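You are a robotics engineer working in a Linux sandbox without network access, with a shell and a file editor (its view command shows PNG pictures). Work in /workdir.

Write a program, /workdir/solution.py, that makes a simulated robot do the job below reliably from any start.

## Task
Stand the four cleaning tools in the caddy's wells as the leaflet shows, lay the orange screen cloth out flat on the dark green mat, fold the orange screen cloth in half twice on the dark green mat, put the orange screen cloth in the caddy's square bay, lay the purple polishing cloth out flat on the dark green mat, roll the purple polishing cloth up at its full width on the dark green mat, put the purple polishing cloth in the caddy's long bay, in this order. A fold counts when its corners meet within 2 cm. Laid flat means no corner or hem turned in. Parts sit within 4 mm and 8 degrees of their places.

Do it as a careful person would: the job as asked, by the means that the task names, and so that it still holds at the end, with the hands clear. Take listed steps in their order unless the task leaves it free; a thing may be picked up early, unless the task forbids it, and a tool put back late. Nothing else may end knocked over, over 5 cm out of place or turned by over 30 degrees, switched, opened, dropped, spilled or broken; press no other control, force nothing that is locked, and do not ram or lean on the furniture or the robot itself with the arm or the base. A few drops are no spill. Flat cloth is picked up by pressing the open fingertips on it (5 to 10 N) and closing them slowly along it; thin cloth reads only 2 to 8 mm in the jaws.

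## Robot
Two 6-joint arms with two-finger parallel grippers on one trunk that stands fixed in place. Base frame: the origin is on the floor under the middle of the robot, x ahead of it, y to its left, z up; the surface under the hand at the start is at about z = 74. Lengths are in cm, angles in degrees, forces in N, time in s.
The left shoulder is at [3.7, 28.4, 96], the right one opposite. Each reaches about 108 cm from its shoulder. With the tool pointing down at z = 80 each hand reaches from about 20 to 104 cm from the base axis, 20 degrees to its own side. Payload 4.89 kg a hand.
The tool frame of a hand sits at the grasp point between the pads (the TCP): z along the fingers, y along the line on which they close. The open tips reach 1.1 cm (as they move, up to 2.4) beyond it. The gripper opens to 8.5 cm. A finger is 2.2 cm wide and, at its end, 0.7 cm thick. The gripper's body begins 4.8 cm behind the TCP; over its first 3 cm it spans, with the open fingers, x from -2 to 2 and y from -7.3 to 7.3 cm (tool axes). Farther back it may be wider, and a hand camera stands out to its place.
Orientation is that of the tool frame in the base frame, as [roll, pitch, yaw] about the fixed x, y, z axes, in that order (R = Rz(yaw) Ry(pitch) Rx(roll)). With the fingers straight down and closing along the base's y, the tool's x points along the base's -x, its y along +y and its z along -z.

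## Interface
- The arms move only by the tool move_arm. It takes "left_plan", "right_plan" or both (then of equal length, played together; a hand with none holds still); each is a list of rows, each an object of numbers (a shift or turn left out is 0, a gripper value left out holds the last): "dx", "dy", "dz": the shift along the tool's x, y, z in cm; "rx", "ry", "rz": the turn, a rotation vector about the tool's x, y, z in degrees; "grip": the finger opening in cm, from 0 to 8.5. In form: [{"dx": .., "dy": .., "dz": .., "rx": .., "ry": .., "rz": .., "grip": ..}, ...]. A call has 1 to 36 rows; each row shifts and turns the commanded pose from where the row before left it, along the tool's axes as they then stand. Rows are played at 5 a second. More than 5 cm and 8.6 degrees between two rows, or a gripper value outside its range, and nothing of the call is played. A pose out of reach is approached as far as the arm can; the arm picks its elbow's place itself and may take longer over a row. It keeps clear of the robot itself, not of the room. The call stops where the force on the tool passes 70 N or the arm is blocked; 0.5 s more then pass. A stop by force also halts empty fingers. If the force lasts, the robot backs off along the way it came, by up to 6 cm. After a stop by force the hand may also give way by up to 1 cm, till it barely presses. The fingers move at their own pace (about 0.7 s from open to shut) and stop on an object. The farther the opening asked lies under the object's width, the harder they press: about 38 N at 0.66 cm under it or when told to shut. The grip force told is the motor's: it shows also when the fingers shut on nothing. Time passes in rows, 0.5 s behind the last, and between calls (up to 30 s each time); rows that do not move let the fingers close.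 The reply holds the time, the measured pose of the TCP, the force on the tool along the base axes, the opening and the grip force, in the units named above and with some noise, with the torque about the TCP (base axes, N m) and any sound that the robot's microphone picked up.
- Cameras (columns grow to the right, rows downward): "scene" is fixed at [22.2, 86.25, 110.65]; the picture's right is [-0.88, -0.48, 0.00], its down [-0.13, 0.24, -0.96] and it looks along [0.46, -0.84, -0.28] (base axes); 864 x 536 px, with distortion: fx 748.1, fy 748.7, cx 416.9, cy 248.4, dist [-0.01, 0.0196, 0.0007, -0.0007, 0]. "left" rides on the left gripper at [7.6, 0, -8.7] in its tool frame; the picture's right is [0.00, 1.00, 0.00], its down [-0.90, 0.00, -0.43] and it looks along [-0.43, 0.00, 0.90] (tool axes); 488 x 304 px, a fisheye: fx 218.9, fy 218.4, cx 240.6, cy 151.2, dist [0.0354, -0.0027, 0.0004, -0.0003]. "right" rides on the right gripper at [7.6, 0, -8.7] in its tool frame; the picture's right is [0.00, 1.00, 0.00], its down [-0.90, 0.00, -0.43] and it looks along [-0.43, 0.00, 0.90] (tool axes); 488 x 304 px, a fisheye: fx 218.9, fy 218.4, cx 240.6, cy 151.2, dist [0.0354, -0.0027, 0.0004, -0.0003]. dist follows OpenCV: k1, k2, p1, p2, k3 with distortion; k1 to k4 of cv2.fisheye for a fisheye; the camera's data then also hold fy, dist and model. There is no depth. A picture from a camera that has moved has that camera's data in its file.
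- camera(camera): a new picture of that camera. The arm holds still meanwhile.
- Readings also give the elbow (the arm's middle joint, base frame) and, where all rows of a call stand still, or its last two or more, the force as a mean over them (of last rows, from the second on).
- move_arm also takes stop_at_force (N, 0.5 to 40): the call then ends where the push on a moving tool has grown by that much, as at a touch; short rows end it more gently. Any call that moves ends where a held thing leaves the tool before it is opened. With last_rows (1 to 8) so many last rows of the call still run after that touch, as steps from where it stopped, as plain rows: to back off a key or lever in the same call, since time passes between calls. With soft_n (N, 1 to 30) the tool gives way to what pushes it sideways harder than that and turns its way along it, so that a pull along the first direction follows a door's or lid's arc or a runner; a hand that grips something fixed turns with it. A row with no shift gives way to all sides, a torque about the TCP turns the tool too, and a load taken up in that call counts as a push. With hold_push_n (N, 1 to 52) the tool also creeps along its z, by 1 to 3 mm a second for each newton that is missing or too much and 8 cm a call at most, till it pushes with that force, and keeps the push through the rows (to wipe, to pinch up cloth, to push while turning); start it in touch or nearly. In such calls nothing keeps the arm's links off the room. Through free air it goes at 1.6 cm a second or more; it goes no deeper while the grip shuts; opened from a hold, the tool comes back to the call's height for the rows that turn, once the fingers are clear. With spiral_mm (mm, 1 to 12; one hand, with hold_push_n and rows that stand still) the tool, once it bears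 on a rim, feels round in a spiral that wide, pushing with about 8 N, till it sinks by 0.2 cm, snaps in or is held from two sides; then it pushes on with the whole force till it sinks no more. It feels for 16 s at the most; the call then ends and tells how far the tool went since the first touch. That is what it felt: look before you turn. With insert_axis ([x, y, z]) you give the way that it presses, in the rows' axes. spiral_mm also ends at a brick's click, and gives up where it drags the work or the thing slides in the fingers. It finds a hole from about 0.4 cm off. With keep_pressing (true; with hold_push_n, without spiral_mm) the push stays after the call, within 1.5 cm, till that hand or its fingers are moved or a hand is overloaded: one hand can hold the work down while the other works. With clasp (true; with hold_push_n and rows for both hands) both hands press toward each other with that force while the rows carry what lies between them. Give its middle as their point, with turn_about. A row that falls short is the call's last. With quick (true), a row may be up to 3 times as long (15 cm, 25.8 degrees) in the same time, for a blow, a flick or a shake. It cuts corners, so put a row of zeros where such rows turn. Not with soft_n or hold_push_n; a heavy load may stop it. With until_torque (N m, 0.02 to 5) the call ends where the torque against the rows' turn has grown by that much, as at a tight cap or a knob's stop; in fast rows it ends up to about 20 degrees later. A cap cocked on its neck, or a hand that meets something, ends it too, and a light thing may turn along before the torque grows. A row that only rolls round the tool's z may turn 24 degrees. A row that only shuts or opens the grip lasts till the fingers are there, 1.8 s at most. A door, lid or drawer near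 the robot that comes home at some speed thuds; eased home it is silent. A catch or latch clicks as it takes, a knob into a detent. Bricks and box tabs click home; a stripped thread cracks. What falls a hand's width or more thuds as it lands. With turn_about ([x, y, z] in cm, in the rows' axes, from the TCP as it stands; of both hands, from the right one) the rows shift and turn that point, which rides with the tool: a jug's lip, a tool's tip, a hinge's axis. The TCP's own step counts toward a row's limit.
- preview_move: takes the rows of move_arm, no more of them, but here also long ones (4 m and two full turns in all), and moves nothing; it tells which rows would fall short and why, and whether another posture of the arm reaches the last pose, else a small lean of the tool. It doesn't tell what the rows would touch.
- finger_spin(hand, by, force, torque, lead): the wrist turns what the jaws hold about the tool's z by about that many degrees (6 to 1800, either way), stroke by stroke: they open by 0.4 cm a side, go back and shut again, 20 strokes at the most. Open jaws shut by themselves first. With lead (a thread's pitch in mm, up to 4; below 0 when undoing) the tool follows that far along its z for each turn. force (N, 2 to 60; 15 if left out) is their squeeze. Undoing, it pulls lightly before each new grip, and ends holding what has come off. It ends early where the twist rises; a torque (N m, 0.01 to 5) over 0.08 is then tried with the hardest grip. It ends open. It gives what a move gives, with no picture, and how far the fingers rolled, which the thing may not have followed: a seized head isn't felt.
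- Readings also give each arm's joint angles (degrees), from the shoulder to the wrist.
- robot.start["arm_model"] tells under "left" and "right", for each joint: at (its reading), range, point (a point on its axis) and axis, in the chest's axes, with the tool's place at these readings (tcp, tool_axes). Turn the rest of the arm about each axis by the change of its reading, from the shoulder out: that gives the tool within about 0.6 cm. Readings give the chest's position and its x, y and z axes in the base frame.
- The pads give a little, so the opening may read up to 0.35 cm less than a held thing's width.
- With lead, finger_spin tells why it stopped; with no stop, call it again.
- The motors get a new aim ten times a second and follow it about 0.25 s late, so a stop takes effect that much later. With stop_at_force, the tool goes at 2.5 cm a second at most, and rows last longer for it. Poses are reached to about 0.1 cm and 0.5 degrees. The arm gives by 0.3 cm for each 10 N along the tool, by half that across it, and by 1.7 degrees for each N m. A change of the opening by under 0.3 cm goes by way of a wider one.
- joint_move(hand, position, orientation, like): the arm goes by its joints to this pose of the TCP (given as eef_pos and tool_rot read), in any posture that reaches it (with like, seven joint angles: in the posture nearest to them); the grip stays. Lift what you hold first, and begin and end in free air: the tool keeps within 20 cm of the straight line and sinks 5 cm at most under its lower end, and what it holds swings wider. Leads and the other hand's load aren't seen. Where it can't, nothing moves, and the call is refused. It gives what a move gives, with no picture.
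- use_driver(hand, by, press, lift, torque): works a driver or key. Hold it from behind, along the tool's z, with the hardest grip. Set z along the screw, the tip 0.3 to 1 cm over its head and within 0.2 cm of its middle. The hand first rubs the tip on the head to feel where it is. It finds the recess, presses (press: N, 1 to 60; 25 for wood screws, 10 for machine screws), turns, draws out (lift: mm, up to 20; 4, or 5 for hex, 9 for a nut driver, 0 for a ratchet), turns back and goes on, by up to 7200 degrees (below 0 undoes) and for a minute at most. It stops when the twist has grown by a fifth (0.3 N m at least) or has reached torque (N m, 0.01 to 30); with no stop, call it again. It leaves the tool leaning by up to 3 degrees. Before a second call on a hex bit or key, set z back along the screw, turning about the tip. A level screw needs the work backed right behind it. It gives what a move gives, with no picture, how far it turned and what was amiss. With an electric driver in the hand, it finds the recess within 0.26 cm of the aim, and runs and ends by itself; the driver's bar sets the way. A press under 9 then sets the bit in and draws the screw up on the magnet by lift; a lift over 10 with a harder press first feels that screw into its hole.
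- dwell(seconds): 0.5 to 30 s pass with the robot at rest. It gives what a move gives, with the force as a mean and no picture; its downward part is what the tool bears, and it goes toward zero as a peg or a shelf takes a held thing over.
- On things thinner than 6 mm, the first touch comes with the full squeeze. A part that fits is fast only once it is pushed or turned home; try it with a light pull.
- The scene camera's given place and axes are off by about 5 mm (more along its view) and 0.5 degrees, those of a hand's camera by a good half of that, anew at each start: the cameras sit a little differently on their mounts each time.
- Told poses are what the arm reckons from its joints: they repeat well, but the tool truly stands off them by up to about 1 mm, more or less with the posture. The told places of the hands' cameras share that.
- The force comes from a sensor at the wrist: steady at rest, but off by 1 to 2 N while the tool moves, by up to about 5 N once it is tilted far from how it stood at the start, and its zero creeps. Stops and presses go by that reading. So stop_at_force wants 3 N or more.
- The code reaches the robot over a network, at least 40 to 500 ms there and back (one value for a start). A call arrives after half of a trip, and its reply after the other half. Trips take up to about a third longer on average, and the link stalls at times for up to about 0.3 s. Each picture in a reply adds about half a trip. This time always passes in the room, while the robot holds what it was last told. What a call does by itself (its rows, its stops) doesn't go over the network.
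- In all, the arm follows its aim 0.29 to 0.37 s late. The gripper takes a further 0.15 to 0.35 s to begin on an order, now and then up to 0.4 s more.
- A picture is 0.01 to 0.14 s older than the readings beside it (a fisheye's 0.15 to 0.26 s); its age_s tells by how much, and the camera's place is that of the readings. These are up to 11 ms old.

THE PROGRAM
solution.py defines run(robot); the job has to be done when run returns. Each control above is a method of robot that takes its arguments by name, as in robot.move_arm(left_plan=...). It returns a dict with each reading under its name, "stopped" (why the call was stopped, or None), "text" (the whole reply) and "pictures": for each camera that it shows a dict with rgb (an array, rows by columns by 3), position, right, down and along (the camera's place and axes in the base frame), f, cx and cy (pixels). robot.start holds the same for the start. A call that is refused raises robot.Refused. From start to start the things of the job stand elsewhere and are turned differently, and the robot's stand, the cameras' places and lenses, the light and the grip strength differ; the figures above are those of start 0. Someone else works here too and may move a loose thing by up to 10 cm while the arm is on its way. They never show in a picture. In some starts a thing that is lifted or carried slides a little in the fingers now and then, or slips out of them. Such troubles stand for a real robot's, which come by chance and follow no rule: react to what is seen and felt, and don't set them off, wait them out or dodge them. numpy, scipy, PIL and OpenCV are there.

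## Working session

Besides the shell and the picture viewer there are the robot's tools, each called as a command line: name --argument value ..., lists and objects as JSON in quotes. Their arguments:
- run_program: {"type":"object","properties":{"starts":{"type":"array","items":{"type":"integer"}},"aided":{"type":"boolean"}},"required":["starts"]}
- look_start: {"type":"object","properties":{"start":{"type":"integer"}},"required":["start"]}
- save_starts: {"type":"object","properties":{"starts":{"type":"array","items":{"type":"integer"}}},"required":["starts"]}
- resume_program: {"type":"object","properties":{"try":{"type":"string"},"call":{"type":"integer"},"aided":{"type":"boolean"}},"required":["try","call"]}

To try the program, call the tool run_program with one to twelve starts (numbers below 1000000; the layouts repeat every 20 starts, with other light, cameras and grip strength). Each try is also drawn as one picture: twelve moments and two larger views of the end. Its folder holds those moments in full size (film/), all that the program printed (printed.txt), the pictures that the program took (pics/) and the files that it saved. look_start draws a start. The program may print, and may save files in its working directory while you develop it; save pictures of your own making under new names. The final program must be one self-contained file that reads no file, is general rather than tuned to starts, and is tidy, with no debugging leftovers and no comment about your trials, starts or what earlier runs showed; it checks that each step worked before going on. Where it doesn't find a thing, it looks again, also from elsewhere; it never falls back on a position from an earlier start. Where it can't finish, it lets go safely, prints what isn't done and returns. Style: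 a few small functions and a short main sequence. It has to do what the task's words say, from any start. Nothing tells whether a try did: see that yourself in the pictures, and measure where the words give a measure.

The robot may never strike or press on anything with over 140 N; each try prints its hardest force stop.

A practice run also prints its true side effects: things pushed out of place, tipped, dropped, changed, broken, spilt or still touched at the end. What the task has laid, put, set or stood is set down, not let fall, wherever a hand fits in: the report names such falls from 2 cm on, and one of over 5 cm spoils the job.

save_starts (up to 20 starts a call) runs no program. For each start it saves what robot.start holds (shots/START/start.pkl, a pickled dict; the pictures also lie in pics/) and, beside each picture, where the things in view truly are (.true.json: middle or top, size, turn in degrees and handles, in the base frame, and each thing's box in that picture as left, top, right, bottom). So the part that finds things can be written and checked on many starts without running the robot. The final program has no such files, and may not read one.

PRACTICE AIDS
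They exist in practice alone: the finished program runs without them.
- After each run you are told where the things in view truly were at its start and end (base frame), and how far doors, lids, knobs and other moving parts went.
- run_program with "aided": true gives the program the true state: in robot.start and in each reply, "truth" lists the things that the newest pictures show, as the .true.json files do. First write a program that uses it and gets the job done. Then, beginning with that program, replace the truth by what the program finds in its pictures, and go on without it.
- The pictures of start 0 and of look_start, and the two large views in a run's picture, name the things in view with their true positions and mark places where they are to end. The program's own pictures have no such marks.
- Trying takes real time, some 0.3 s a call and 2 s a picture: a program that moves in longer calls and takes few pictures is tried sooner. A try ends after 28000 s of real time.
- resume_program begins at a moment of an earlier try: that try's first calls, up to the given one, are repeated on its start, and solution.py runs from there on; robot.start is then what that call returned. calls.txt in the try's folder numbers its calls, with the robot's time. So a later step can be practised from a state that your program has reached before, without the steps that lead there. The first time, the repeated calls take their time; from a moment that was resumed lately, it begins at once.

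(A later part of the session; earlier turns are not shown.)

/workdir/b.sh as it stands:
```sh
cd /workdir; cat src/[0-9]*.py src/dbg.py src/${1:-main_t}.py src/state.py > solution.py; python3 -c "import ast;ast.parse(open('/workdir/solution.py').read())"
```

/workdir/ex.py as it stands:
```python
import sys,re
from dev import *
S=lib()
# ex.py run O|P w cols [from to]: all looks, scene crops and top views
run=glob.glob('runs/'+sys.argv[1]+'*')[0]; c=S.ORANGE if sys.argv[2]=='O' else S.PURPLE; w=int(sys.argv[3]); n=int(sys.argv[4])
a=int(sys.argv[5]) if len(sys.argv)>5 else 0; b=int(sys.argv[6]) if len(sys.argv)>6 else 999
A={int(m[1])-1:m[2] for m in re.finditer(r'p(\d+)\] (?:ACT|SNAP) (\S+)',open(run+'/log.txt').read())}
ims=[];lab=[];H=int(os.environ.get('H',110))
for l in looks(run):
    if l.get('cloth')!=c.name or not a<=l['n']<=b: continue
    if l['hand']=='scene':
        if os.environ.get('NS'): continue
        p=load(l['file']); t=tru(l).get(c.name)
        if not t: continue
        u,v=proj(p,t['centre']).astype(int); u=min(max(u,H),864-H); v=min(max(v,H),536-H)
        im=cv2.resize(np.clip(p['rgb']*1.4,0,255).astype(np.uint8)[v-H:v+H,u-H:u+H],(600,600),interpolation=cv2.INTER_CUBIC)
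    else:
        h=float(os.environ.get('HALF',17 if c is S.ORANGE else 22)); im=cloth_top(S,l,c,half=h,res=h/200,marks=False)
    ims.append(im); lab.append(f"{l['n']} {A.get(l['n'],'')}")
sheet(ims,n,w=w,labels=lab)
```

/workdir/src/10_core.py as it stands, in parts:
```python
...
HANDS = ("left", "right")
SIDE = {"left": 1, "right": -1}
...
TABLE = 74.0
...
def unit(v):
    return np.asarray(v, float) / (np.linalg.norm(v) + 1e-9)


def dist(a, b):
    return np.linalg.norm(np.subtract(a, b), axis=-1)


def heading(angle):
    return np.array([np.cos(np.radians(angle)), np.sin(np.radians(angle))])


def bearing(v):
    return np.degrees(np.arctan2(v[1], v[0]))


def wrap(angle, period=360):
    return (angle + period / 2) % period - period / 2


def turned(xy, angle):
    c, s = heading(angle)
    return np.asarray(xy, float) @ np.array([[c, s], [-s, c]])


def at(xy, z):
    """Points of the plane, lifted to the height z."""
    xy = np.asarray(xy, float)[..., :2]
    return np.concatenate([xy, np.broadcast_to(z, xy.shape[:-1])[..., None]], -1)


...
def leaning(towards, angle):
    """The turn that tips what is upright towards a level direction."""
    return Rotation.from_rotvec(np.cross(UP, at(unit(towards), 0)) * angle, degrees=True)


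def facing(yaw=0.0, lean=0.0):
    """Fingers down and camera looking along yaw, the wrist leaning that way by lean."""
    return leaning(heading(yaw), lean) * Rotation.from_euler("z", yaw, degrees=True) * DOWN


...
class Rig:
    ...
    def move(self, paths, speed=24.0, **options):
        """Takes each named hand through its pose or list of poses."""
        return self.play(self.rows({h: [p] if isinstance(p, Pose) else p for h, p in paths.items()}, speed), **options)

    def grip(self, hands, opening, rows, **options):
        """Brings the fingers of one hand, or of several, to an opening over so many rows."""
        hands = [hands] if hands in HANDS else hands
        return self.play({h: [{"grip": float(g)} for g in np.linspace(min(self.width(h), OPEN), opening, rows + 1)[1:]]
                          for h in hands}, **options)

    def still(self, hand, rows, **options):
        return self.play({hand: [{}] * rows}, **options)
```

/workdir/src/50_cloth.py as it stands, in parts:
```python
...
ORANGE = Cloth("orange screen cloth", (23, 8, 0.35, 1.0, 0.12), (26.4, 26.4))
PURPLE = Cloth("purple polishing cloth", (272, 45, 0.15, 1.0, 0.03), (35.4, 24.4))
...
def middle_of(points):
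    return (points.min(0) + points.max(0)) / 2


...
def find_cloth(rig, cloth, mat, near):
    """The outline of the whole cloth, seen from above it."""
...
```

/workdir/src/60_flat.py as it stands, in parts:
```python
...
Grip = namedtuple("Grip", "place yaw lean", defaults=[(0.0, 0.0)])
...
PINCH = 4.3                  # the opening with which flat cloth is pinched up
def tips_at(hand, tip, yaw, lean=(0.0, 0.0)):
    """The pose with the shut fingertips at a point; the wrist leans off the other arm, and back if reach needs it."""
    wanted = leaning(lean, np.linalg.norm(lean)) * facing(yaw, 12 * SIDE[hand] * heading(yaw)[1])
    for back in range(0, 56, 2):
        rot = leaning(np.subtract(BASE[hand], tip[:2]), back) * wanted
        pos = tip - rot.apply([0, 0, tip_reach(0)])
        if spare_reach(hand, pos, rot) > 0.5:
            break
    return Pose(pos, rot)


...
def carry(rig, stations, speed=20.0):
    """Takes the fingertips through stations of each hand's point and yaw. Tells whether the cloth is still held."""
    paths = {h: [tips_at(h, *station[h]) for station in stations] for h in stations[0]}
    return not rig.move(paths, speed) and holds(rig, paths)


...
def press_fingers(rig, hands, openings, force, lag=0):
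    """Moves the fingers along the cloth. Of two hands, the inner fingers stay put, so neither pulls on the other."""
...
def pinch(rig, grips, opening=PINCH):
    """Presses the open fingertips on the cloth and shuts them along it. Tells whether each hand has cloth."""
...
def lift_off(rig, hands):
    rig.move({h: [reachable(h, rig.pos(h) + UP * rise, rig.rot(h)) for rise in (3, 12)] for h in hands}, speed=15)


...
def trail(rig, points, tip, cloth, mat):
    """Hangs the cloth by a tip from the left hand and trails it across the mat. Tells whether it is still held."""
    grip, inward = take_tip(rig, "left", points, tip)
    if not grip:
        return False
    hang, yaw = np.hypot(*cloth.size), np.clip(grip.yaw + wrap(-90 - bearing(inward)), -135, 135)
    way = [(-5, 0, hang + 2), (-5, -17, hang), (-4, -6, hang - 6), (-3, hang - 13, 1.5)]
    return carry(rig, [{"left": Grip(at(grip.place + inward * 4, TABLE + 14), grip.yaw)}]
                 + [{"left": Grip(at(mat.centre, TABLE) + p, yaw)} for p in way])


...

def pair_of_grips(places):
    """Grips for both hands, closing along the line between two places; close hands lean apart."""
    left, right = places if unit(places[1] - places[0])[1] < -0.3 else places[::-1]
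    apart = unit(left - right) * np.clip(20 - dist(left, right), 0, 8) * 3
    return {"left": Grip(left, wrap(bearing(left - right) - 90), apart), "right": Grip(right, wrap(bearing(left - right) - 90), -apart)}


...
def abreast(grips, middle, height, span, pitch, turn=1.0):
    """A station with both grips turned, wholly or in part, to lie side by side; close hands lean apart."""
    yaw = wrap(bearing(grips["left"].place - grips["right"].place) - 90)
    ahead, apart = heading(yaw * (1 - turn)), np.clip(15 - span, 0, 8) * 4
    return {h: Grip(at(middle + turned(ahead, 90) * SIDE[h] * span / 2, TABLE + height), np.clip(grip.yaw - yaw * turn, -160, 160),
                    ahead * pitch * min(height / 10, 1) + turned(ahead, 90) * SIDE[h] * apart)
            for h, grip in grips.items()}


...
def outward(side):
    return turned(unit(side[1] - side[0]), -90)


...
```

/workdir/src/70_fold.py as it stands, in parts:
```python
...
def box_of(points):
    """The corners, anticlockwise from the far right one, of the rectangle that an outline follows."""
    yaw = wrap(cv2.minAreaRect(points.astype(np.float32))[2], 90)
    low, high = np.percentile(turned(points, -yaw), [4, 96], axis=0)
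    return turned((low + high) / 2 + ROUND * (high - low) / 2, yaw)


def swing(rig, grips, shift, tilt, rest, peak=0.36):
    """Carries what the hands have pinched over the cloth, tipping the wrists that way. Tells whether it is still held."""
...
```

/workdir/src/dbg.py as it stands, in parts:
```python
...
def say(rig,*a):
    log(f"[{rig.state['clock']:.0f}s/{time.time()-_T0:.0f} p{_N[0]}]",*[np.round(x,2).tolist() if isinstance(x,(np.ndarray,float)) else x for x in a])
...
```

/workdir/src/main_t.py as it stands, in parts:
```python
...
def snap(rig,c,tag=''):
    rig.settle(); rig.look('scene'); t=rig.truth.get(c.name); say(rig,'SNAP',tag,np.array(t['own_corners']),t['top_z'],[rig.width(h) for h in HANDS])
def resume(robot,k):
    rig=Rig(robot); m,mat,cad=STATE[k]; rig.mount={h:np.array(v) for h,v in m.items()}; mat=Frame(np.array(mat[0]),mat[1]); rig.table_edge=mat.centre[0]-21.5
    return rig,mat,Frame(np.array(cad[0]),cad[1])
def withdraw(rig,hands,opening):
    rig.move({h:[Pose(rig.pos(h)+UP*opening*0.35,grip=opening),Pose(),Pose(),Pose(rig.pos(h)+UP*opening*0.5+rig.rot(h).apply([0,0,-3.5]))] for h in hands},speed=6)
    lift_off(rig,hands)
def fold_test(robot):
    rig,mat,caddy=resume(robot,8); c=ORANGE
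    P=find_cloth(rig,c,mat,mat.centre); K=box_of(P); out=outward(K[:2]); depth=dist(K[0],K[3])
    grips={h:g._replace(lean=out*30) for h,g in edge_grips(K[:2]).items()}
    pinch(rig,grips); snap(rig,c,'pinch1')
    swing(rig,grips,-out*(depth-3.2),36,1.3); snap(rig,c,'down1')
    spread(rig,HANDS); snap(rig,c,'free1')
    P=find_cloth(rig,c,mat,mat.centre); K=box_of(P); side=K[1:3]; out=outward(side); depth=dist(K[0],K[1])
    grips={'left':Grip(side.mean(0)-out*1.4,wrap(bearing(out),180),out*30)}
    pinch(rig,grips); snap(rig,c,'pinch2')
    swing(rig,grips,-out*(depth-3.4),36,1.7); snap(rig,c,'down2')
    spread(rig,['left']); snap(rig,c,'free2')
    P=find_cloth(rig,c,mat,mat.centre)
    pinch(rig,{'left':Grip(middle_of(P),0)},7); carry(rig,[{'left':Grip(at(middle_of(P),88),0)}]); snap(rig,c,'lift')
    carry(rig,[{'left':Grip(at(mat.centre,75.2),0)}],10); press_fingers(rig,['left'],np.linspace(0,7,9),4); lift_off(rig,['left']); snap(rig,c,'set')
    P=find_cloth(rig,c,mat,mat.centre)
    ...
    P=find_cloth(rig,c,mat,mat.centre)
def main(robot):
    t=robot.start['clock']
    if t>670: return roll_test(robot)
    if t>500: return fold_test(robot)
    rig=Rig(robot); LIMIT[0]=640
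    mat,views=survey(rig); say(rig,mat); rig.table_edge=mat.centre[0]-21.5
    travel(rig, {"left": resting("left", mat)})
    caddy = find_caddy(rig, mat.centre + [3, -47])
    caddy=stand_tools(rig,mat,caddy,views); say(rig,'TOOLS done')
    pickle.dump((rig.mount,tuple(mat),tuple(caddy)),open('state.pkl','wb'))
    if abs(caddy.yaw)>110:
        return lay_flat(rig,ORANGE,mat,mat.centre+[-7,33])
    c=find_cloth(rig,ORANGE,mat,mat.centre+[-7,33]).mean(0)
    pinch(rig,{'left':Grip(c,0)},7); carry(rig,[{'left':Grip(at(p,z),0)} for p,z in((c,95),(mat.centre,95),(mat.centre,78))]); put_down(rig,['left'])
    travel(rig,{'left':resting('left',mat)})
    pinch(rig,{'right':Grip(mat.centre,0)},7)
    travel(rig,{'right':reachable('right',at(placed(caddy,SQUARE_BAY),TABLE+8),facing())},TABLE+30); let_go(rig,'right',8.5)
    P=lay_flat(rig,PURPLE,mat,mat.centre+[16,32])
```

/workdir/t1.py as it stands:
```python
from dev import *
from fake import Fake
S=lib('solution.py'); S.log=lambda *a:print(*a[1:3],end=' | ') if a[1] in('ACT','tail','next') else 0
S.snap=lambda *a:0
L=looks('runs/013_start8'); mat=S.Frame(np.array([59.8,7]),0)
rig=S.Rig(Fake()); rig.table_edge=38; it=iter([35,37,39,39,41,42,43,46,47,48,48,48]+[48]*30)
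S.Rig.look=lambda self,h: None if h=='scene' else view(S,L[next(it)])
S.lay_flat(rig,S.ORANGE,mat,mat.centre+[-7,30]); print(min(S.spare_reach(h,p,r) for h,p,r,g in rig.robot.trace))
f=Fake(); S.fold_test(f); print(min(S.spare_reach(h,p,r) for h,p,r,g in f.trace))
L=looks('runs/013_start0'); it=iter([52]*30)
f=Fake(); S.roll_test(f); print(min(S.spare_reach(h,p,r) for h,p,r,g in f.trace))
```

View /workdir/v/b.png

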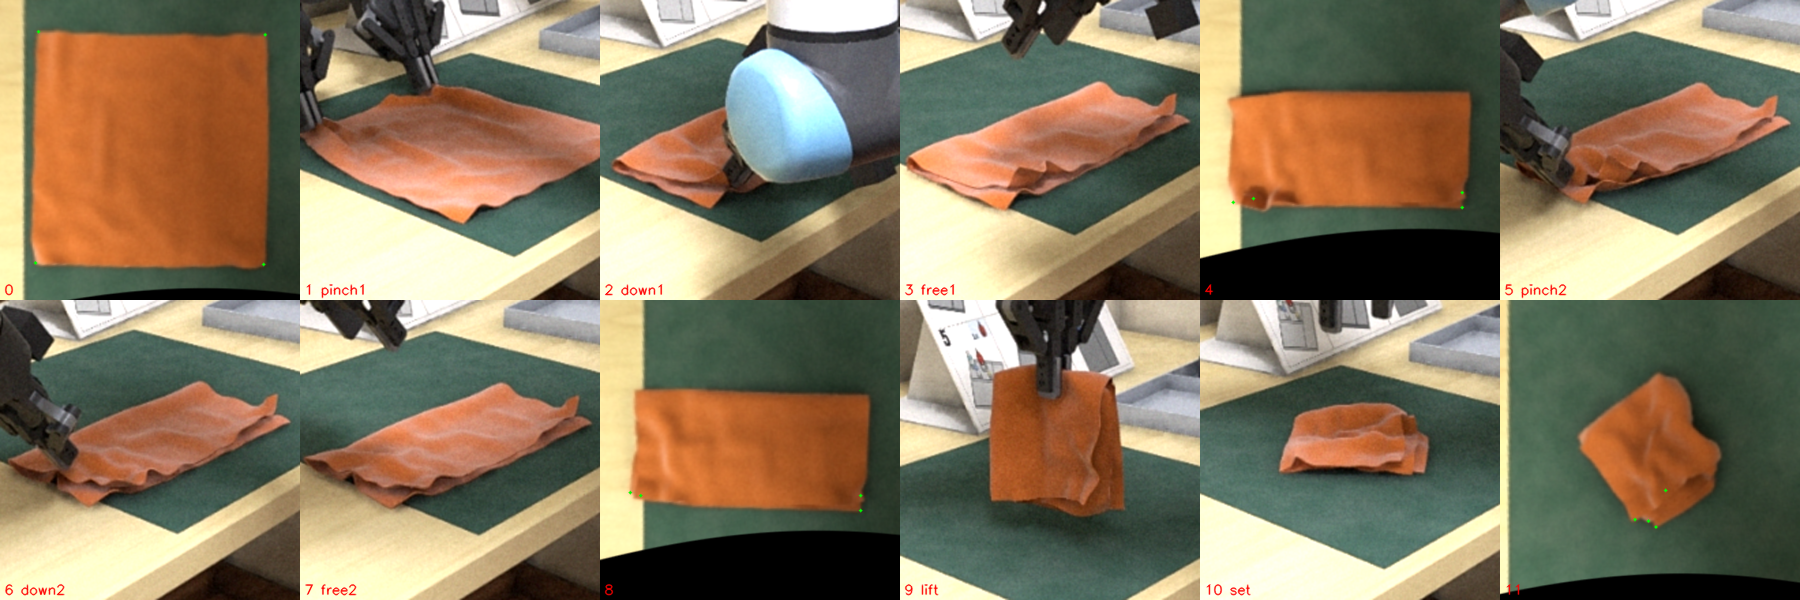

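View /workdir/v/a.png

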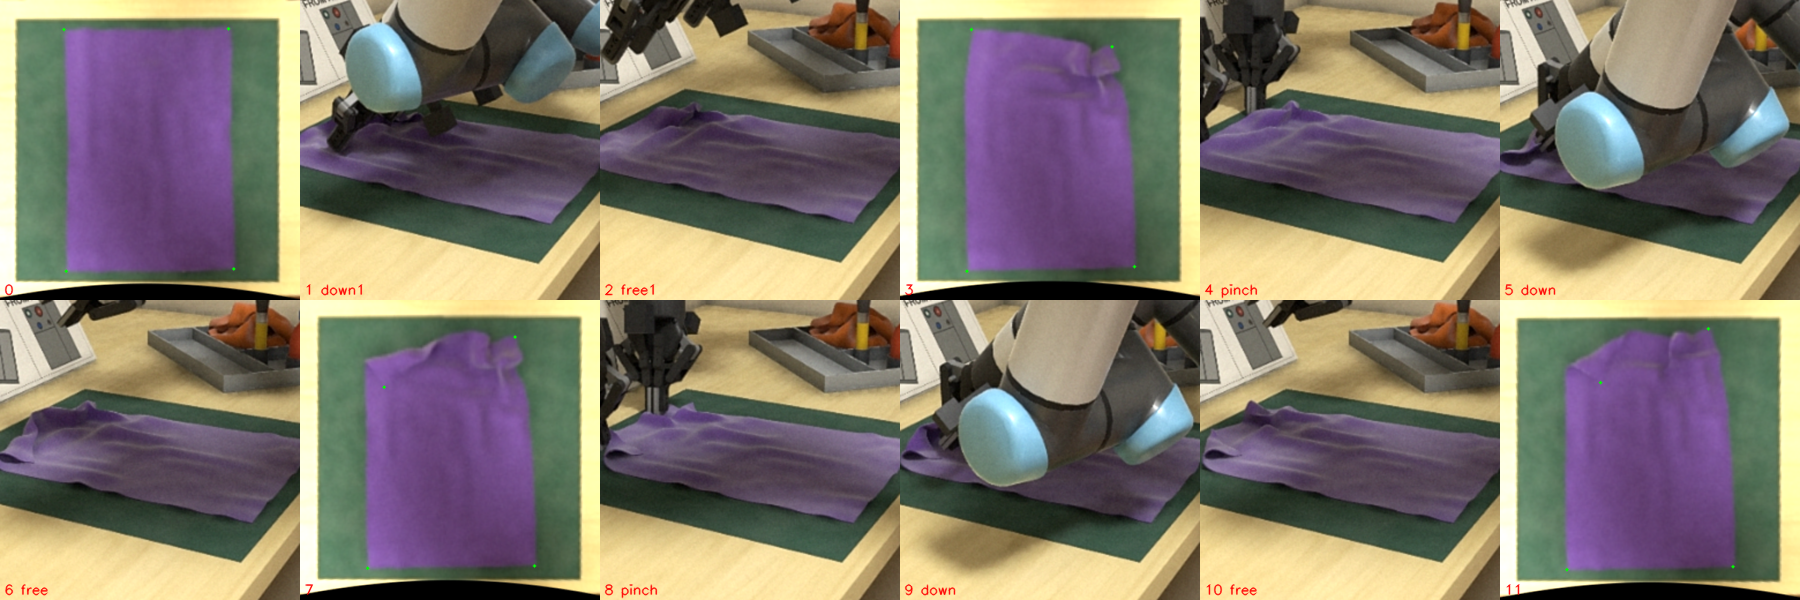

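```bash
cd /workdir && python3 - <<'E'
s=open('src/60_flat.py').read()
s=s.replace('''the wrist leans off the other arm, and back if reach needs it."""
    wanted = leaning(lean, np.linalg.norm(lean)) * facing(yaw, 12 * SIDE[hand] * heading(yaw)[1])''','''the wrist leans as told, and back if reach needs it."""
    wanted = leaning(lean, np.linalg.norm(lean)) * facing(yaw)''')
s=s.replace('''    apart = unit(left - right) * np.clip(20 - dist(left, right), 0, 8) * 3
    return {"left": Grip(left, wrap(bearing(left - right) - 90), apart), "right": Grip(right, wrap(bearing(left - right) - 90), -apart)}
''','''    yaw = wrap(bearing(left - right) - 90)
    return {h: Grip(place, yaw, SIDE[h] * apart(left - right, 20)) for h, place in zip(HANDS, (left, right))}
''').replace('''def pair_of_grips(places):
    """Grips for both hands, closing along the line between two places; close hands lean apart."""''','''def apart(offset, room):
    """How the left wrist leans to clear the right one, if it is offset by less than some room, or not beside it."""
    ahead = turned(unit(offset), -90)
    return unit(offset) * np.clip(room - np.linalg.norm(offset), 0, 8) * 3.5 + ahead * ahead[1] * 12


def pair_of_grips(places):
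    """Grips for both hands, closing along the line between two places."""''')
s=s.replace('''    ahead, apart = heading(yaw * (1 - turn)), np.clip(15 - span, 0, 8) * 4
    return {h: Grip(at(middle + turned(ahead, 90) * SIDE[h] * span / 2, TABLE + height), np.clip(grip.yaw - yaw * turn, -160, 160),
                    ahead * pitch * min(height / 10, 1) + turned(ahead, 90) * SIDE[h] * apart)''','''    ahead, offset = heading(yaw * (1 - turn)), heading(yaw * (1 - turn) + 90) * span
    return {h: Grip(at(middle + SIDE[h] * offset / 2, TABLE + height), np.clip(grip.yaw - yaw * turn, -160, 160),
                    ahead * pitch * min(height / 10, 1) + SIDE[h] * apart(offset, 15))''').replace("to lie side by side; close hands lean apart.","to lie side by side.")
s=s.replace('''[{"left": Grip(at(mat.centre, TABLE) + p, yaw)} for p in way]''','''[{"left": Grip(at(mat.centre, TABLE) + p, yaw, (0, 12))} for p in way]''')
open('src/60_flat.py','w').write(s)
s=open('src/main_t.py').read()
a=s.index('def fold_test'); b=s.index('def main(')
s=s[:a]+'''def double(rig,grips,way,end,half,opening,c):
    ok=pinch(rig,grips,opening); snap(rig,c,'pinch')
    mid=np.mean([g.place for g in grips.values()],0)
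    def st(p,z,t): return {h:Grip(at(p+g.place-mid,TABLE+z),g.yaw,way*t) for h,g in grips.items()}
    carry(rig,[st(mid,half+1,0),st(end-way*(half+9),half+0.5,0)],10); snap(rig,c,'hang')
    carry(rig,[st(end-way*x,z,t) for x,z,t in ((half+7,half-1.5,0),(half-2,half-5,10),(5,3,45),(2,1.4,50))],10); snap(rig,c,'down')
    withdraw(rig,list(grips),2.0); snap(rig,c,'free')
def fold_test(robot):
    rig,mat,caddy=resume(robot,8); c=ORANGE
    P=find_cloth(rig,c,mat,mat.centre); K=box_of(P); out=outward(K[:2])
    grips={h:Grip(K.mean(0)+turned(out,90)*SIDE[h]*8.5,bearing(out)-90*SIDE[h]) for h in HANDS}
    double(rig,grips,-out,mat.centre-out*6.5,13.2,PINCH,c)
    P=find_cloth(rig,c,mat,mat.centre); K=box_of(P); out=outward(K[1:3]); say(rig,dist(K[0],K[1]),dist(K[1],K[2]))
    double(rig,{'left':Grip(K.mean(0),bearing(out)-90)},out,mat.centre+out*6.5,13.2,5,c)
    P=find_cloth(rig,c,mat,mat.centre); K=box_of(P); say(rig,dist(K[0],K[1]),dist(K[1],K[2]))
    pinch(rig,{'left':Grip(middle_of(P),0)},6); carry(rig,[{'left':Grip(at(middle_of(P),88),0)}]); snap(rig,c,'lift')
    carry(rig,[{'left':Grip(at(mat.centre,75.2),0)}],10); snap(rig,c,'low'); press_fingers(rig,['left'],np.linspace(0,6,9),4); lift_off(rig,['left']); snap(rig,c,'set')
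    P=find_cloth(rig,c,mat,mat.centre)
def roll_test(robot):
    rig,mat,caddy=resume(robot,0); c=PURPLE
    P=find_cloth(rig,c,mat,mat.centre); K=box_of(P); out=outward(K[:2])
    def across(p,z=None,t=0): return {h:Grip((lambda q:q if z is None else at(q,TABLE+z))(p+turned(out,90)*SIDE[h]*7),bearing(out)-90*SIDE[h],out*t) for h in HANDS}
    def go(st,speed=12): return rig.move({h:[tips_at(h,*across(p,z,t)[h])._replace(grip=g) for p,z,t,g in st] for h in HANDS},speed)
    grips=across(K[:2].mean(0)-out*2.1)
    pinch(rig,grips,3.8); snap(rig,c,'pinch')
    swing(rig,grips,-out*6.5,50,1.5,0.35); snap(rig,c,'down1')
    withdraw(rig,HANDS,2.5); snap(rig,c,'free1')
    for k in range(6):
        P=find_cloth(rig,c,mat,mat.centre); K=box_of(P); say(rig,'len',dist(K[0],K[3]))
        p=K[:2].mean(0)-out*3
        go([(p,12,0,8),(p,0.9,0,8)],20); go([(p,-0.3,0,8),(p,0.1,0,6),(p,0.4,0,4),(p,0.6,0,2),(p,0.6,0,1.0)],0.8); rig.still('left',2); snap(rig,c,'squeeze')
        go([(p-out*0.5,1.6,55,1.0)])
        withdraw(rig,HANDS,3); snap(rig,c,'free')
    P=find_cloth(rig,c,mat,mat.centre)
'''+s[b:]
open('src/main_t.py','w').write(s)
E
sh b.sh; python3 t1.py
```

```text
ACT open | tail 48.21 | next 29.41 | ACT lay | ACT drag | ACT smooth | ACT drag | ACT smooth | ACT lay | 0.6686842954158578
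9.373584032476728
-1.1707297198618392
```

resume_program --try "013_start8" --call 236 --aided true

```text
start 8: the program ran to its end; ended at 687 s after 56 calls; force stops 0; side effects: none; picture: runs/016_start8/film.png
truly, at the start (base frame, cm): cleaning caddy middle [62.7, -36.7, 75.7], turned -172.0 degrees; swab tube middle [76.2, -16.3, 78.2], turned -56.0 degrees; screen cleaner bottle middle [64.4, 6.5, 80.2], turned 0.0 degrees; keyboard brush middle [62.3, -14.1, 80.0], turned -79.0 degrees; air blower middle [47.6, -10.6, 80.3], turned -88.0 degrees; orange screen cloth middle [55.4, 34.0, 76.3], its own corners [[57.3, 34.7, 74.1], [61.0, 27.7, 74.1], [52.3, 24.3, 74.1], [53.4, 41.4, 74.1]], 22% lying open; dark green mat top [59.8, 7.0, 74.0], turned -90.0 degrees; caddy's square bay top [66.0, -29.8, 74.4], turned -172.0 degrees; purple polishing cloth middle [78.5, 41.3, 75.8], its own corners [[74.4, 37.8, 74.1], [80.7, 29.9, 74.3], [85.7, 36.6, 74.3], [78.2, 52.3, 74.1]], 31% lying open; caddy's long bay top [54.0, -37.9, 74.4], turned -172.0 degrees; leaflet middle [93.1, -23.1, 87.3], turned -81.0 degrees
truly, at the end (base frame, cm): cleaning caddy middle [62.7, -36.6, 75.7], turned -172.0 degrees; swab tube middle [69.6, -41.2, 78.6], turned -56.0 degrees; screen cleaner bottle middle [74.3, -47.5, 80.6], turned 0.0 degrees; keyboard brush middle [61.4, -42.2, 80.4], turned -79.0 degrees; air blower middle [66.3, -48.1, 80.7], turned -77.0 degrees; orange screen cloth middle [60.1, 6.8, 74.8], its own corners [[67.5, 2.2, 74.1], [63.7, 5.9, 74.9], [64.6, -2.1, 74.4], [65.7, 1.4, 74.2]], 27% lying open; dark green mat top [59.8, 7.0, 74.0], turned -90.0 degrees; caddy's square bay top [66.0, -29.7, 74.4], turned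 -172.0 degrees; purple polishing cloth middle [78.5, 41.3, 75.8], its own corners [[74.4, 37.8, 74.1], [80.7, 29.9, 74.3], [85.7, 36.6, 74.3], [78.2, 52.3, 74.1]], 31% lying open; caddy's long bay top [54.0, -37.7, 74.4], turned -172.0 degrees
```

resume_program --try "013_start0" --call 284 --aided true

```text
start 0: the program ran to its end; ended at 930 s after 103 calls; force stops 0; side effects: none; picture: runs/017_start0/film.png
truly, at the start (base frame, cm): cleaning caddy middle [68.2, -45.0, 75.7], turned 48.0 degrees; swab tube middle [59.6, -15.4, 78.2], turned -163.0 degrees; screen cleaner bottle middle [75.0, 1.6, 80.2], turned -169.0 degrees; keyboard brush middle [66.7, -21.4, 80.0], turned -119.0 degrees; air blower middle [75.6, -7.4, 80.3], turned 142.0 degrees; orange screen cloth middle [55.5, 38.3, 75.9], its own corners [[58.2, 39.1, 74.1], [61.3, 30.7, 74.1], [55.3, 28.0, 77.8], [46.9, 48.0, 74.2]], 31% lying open; dark green mat top [64.8, 2.0, 74.0], turned -90.0 degrees; caddy's square bay top [70.1, -52.5, 74.4], turned 48.0 degrees; purple polishing cloth middle [86.5, 33.8, 75.8], its own corners [[82.1, 31.4, 74.1], [86.7, 22.9, 74.1], [93.9, 29.3, 74.3], [84.5, 34.3, 78.7]], 28% lying open
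truly, at the end (base frame, cm): cleaning caddy middle [68.1, -45.1, 75.7], turned 47.0 degrees; swab tube middle [60.0, -46.1, 78.6], turned -163.0 degrees; screen cleaner bottle middle [52.2, -44.1, 80.6], turned -167.0 degrees; keyboard brush middle [65.5, -39.9, 80.4], turned -119.0 degrees; air blower middle [58.0, -38.5, 80.7], turned 132.0 degrees; orange screen cloth middle [71.8, -51.7, 77.1], its own corners [[71.1, -50.3, 74.5], [74.4, -55.6, 74.5], [73.9, -57.8, 75.3], [65.5, -53.9, 74.6]], 17% lying open; dark green mat top [64.8, 2.0, 74.0], turned -90.0 degrees; caddy's square bay top [70.0, -52.5, 74.4], turned 47.0 degrees; purple polishing cloth middle [67.8, 2.4, 74.4], its own corners [[52.8, 16.0, 74.1], [50.1, -8.0, 74.1], [74.7, -10.4, 75.0], [75.8, 13.7, 74.3]], 80% lying open; caddy's long bay top [74.1, -38.7, 74.4], turned 47.0 degrees
```

```bash
cd /workdir; cut -c1-170 runs/016*/log.txt; grep -v SNAP runs/017*/log.txt | cut -c1-150; python3 ex.py 016 O 260 7; cp v/a.png v/b.png; H=130 python3 ex.py 017 P 260 7
```

```text
[581s/20 p1] pinched [0.23, 0.21]
[582s/24 p2] SNAP pinch [[71.6, 24.6, 74.1], [71.3, -0.9, 74.1], [48.2, -1.0, 74.5], [48.2, 24.9, 74.1]] 75.5 [0.23, 0.21]
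[588s/43 p3] SNAP hang [[76.5, 19.8, 75.5], [77.2, -5.9, 75.3], [76.0, -6.0, 75.7], [76.2, 18.9, 76.0]] 88.6 [0.23, 0.21]
[594s/64 p4] SNAP down [[67.2, 19.7, 75.5], [67.2, -5.8, 74.5], [66.5, -6.4, 74.5], [67.1, 19.6, 75.2]] 76.4 [0.23, 0.21]
[601s/73 p5] SNAP free [[67.2, 19.7, 75.5], [67.2, -5.8, 74.5], [66.5, -6.4, 74.5], [67.1, 19.6, 75.2]] 75.5 [2.04, 1.99]
[612s/81 p6] 26.91 13.87
[627s/123 p6] pinched [0.67]
[628s/130 p7] SNAP pinch [[67.7, 17.6, 75.3], [67.3, -3.8, 74.4], [66.2, -5.2, 74.5], [67.2, 18.0, 75.2]] 78.2 [0.67, 8.48]
[634s/146 p8] SNAP hang [[65.4, -4.8, 77.5], [66.2, -10.1, 77.6], [65.8, -9.7, 75.7], [64.1, -6.6, 76.2]] 89.7 [0.32, 8.48]
[640s/165 p9] SNAP down [[67.5, 2.4, 74.1], [66.1, 1.2, 75.1], [65.4, -0.6, 75.4], [65.7, -0.5, 74.1]] 77.8 [0.32, 8.48]
[646s/174 p10] SNAP free [[67.5, 2.4, 74.1], [66.1, 1.2, 75.1], [65.4, -0.5, 75.5], [65.7, -0.4, 74.1]] 77.0 [1.99, 8.48]
[651s/178 p11] 15.07 14.43
[662s/206 p11] pinched [1.01]
[666s/217 p12] SNAP lift [[67.5, 2.2, 74.1], [64.9, 5.7, 83.5], [64.4, -2.0, 74.6], [65.8, 0.6, 74.1]] 89.8 [0.97, 8.48]
[670s/229 p13] SNAP low [[67.5, 2.2, 74.1], [64.1, 5.9, 75.0], [64.2, -2.0, 74.6], [65.8, 0.7, 74.1]] 78.6 [0.97, 8.48]
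[683s/259 p14] SNAP set [[67.5, 2.2, 74.1], [63.7, 5.9, 74.9], [64.6, -2.1, 74.4], [65.7, 1.4, 74.2]] 78.1 [6.09, 8.48]
[699s/34 p1] pinched [0.38, 0.24]
[722s/66 p5] len 29.78
   TXT 742.6 left hand out of reach, approached as far as the arm can: row 7 (row 7: joint 3 at its end (1 is at the shoulder); short by 0.9 cm and 0.
[756s/110 p8] len 29.42
   TXT 777.0 left hand out of reach, approached as far as the arm can: row 7 (row 7: joint 3 at its end (1 is at the shoulder); short by 1.1 cm and 0.
[791s/156 p11] len 29.49
[825s/199 p14] len 29.65
   TXT 846.1 left hand out of reach, approached as far as the arm can: row 7 (row 7: joint 3 at its end (1 is at the shoulder); short by 0.6 cm and 0.
   TXT 846.1 right hand out of reach, approached as far as the arm can: row 7 (row 7: joint 3 at its end (1 is at the shoulder); short by 1.0 cm and 0
[860s/250 p17] len 29.52
   TXT 880.5 left hand out of reach, approached as far as the arm can: row 7 (row 7: joint 3 at its end (1 is at the shoulder); short by 0.7 cm and 0.
[894s/295 p20] len 29.11
   TXT 915.5 left hand out of reach, approached as far as the arm can: row 7 (row 7: joint 3 at its end (1 is at the shoulder); short by 0.7 cm and 0.
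```

View /workdir/v/b.png

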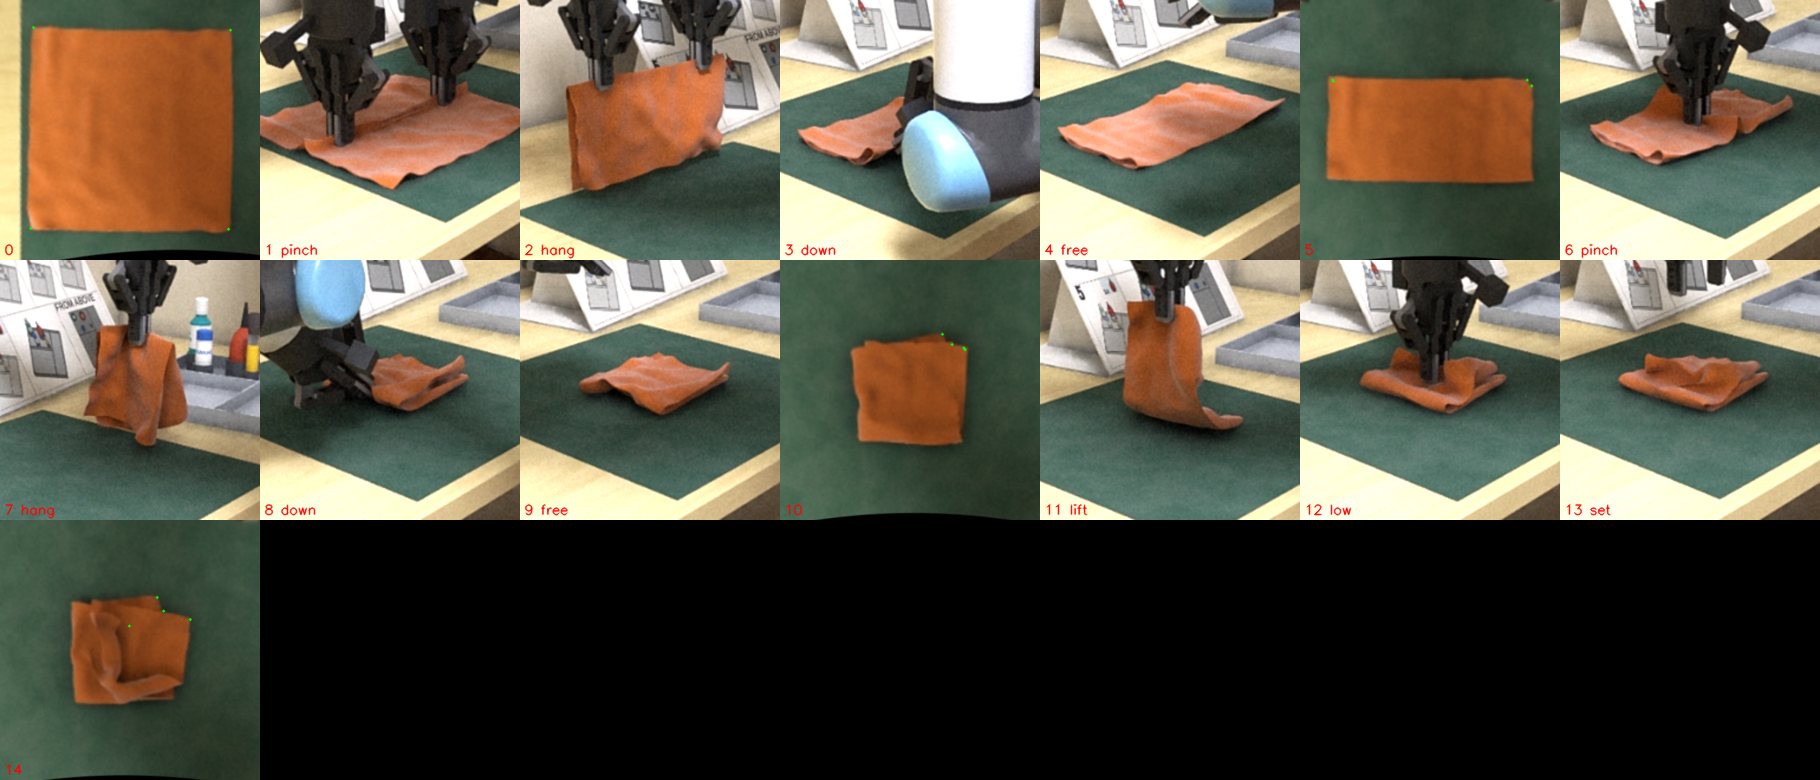

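View /workdir/v/a.png

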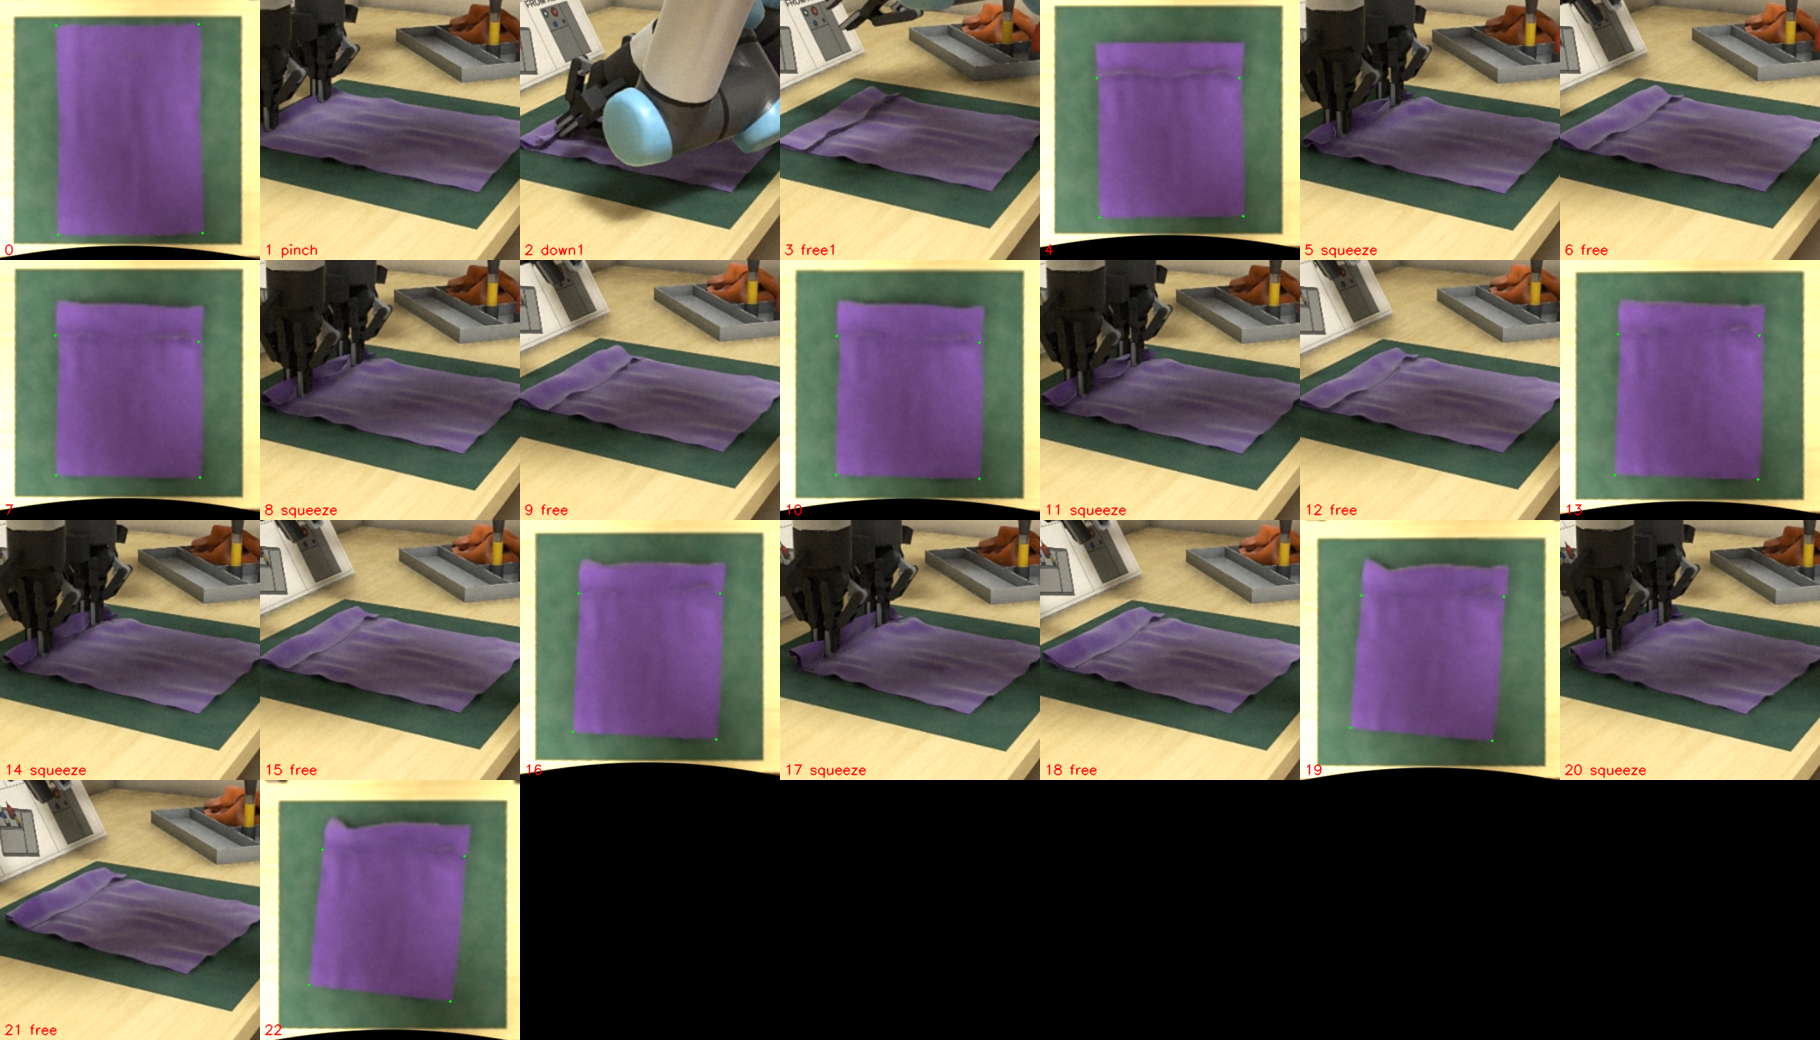

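```bash
cd /workdir && python3 - <<'E'
s=open('src/main_t.py').read()
a=s.index("    double(rig,{'left':Grip(K.mean(0)"); b=s.index('def main(')
s=s[:a]+'''    grips={'left':Grip(K[1:3].mean(0)-out*2.0,bearing(out)-90)}
    pinch(rig,grips,4.0); snap(rig,c,'pinch2')
    swing(rig,grips,-out*(dist(K[0],K[1])-4.6),50,1.9); snap(rig,c,'down2')
    withdraw(rig,['left'],2.5); snap(rig,c,'free2')
    for k,perp in ((2,0),(0,1),(2,1)):
        P=find_cloth(rig,c,mat,mat.centre); K=box_of(P); say(rig,dist(K[0],K[1]),dist(K[1],K[2]))
        way=unit(K[k]-K.mean(0)); h='left'; ins=4 if perp else 3
        g=Grip(K[k]-way*ins,wrap(bearing(way)+(0 if perp else 90),180))
        pinch(rig,{h:g},8 if perp else 5); end=mat.centre+way*(9.5-ins)
        st=lambda p,z,t:{h:Grip(at(p,TABLE+z),g.yaw,way*t)}
        carry(rig,[st(g.place-way*4,10,-20*perp),st(end-way*17,19,-30*perp)],12); snap(rig,c,'lift')
        carry(rig,[st(end-way*13,13,-20*perp),st(end-way*6,6,30-40*perp),st(end,1.2,45*(1-perp))],10); snap(rig,c,'low')
        withdraw(rig,[h],4); snap(rig,c,'set')
    P=find_cloth(rig,c,mat,mat.centre)
def roll_test(robot):
    rig,mat,caddy=resume(robot,0); c=PURPLE
    for k in range(7):
        P=find_cloth(rig,c,mat,mat.centre); K=box_of(P); out=outward(K[:2]); say(rig,'len',dist(K[0],K[3]))
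        if dist(K[0],K[3])<7: return
        grips={h:Grip(K[:2].mean(0)-out*(1.7 if k else 2.1)+turned(out,90)*SIDE[h]*7,bearing(out)-90*SIDE[h]) for h in HANDS}
        if pinch(rig,grips,3.8):
            swing(rig,grips,-out*(6 if k else 4.2),50,1.5+0.2*k,0.35)
        withdraw(rig,HANDS,2.5+0.2*k); snap(rig,c,'free')
    P=find_cloth(rig,c,mat,mat.centre)
'''+s[b:]
open('src/main_t.py','w').write(s)
E
sh b.sh; python3 t1.py
```

```text
ACT open | tail 48.21 | next 29.41 | ACT lay | ACT drag | ACT smooth | ACT drag | ACT smooth | ACT lay | 0.6686842954158578
0.9757254966077511
5.672011689674406
```

resume_program --try "013_start8" --call 236 --aided true

```text
start 8: the program ran to its end; ended at 757 s after 85 calls; force stops 0; side effects: none; picture: runs/018_start8/film.png
truly, at the start (base frame, cm): cleaning caddy middle [62.7, -36.7, 75.7], turned -172.0 degrees; swab tube middle [76.2, -16.3, 78.2], turned -56.0 degrees; screen cleaner bottle middle [64.4, 6.5, 80.2], turned 0.0 degrees; keyboard brush middle [62.3, -14.1, 80.0], turned -79.0 degrees; air blower middle [47.6, -10.6, 80.3], turned -88.0 degrees; orange screen cloth middle [55.4, 34.0, 76.3], its own corners [[57.3, 34.7, 74.1], [61.0, 27.7, 74.1], [52.3, 24.3, 74.1], [53.4, 41.4, 74.1]], 22% lying open; dark green mat top [59.8, 7.0, 74.0], turned -90.0 degrees; caddy's square bay top [66.0, -29.8, 74.4], turned -172.0 degrees; purple polishing cloth middle [78.5, 41.3, 75.8], its own corners [[74.4, 37.8, 74.1], [80.7, 29.9, 74.3], [85.7, 36.6, 74.3], [78.2, 52.3, 74.1]], 31% lying open; caddy's long bay top [54.0, -37.9, 74.4], turned -172.0 degrees; leaflet middle [93.1, -23.1, 87.3], turned -81.0 degrees
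truly, at the end (base frame, cm): cleaning caddy middle [62.7, -36.6, 75.7], turned -172.0 degrees; swab tube middle [69.6, -41.2, 78.6], turned -56.0 degrees; screen cleaner bottle middle [74.3, -47.5, 80.6], turned 0.0 degrees; keyboard brush middle [61.4, -42.2, 80.4], turned -79.0 degrees; air blower middle [66.3, -48.1, 80.7], turned -77.0 degrees; orange screen cloth middle [59.6, 7.2, 75.6], its own corners [[66.7, 1.5, 74.1], [65.7, 4.4, 74.1], [64.9, 3.6, 74.9], [66.1, 4.4, 74.2]], 21% lying open; dark green mat top [59.8, 7.0, 74.0], turned -90.0 degrees; caddy's square bay top [66.0, -29.7, 74.4], turned -172.0 degrees; purple polishing cloth middle [78.5, 41.3, 75.8], its own corners [[74.4, 37.8, 74.1], [80.7, 29.9, 74.3], [85.7, 36.6, 74.3], [78.2, 52.3, 74.1]], 31% lying open; caddy's long bay top [54.0, -37.7, 74.4], turned -172.0 degrees
```

resume_program --try "013_start0" --call 284 --aided true

```text
start 0: the program ran to its end; ended at 926 s after 85 calls; force stops 0; side effects: none; picture: runs/019_start0/film.png
truly, at the start (base frame, cm): cleaning caddy middle [68.2, -45.0, 75.7], turned 48.0 degrees; swab tube middle [59.6, -15.4, 78.2], turned -163.0 degrees; screen cleaner bottle middle [75.0, 1.6, 80.2], turned -169.0 degrees; keyboard brush middle [66.7, -21.4, 80.0], turned -119.0 degrees; air blower middle [75.6, -7.4, 80.3], turned 142.0 degrees; orange screen cloth middle [55.5, 38.3, 75.9], its own corners [[58.2, 39.1, 74.1], [61.3, 30.7, 74.1], [55.3, 28.0, 77.8], [46.9, 48.0, 74.2]], 31% lying open; dark green mat top [64.8, 2.0, 74.0], turned -90.0 degrees; caddy's square bay top [70.1, -52.5, 74.4], turned 48.0 degrees; purple polishing cloth middle [86.5, 33.8, 75.8], its own corners [[82.1, 31.4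, 74.1], [86.7, 22.9, 74.1], [93.9, 29.3, 74.3], [84.5, 34.3, 78.7]], 28% lying open
truly, at the end (base frame, cm): cleaning caddy middle [68.1, -45.1, 75.7], turned 47.0 degrees; swab tube middle [60.0, -46.1, 78.6], turned -163.0 degrees; screen cleaner bottle middle [52.2, -44.1, 80.6], turned -167.0 degrees; keyboard brush middle [65.5, -39.9, 80.4], turned -119.0 degrees; air blower middle [58.0, -38.5, 80.7], turned 132.0 degrees; orange screen cloth middle [71.8, -51.7, 77.1], its own corners [[71.1, -50.3, 74.5], [74.4, -55.6, 74.5], [73.9, -57.8, 75.3], [65.5, -53.9, 74.6]], 17% lying open; dark green mat top [64.8, 2.0, 74.0], turned -90.0 degrees; caddy's square bay top [70.0, -52.5, 74.4], turned 47.0 degrees; purple polishing cloth middle [63.0, 1.5, 74.4], its own corners [[52.6, 14.1, 74.1], [51.5, -10.3, 74.1], [63.0, -10.5, 74.9], [65.2, 13.0, 75.0]], 50% lying open; caddy's long bay top [74.1, -38.7, 74.4], turned 47.0 degrees
```

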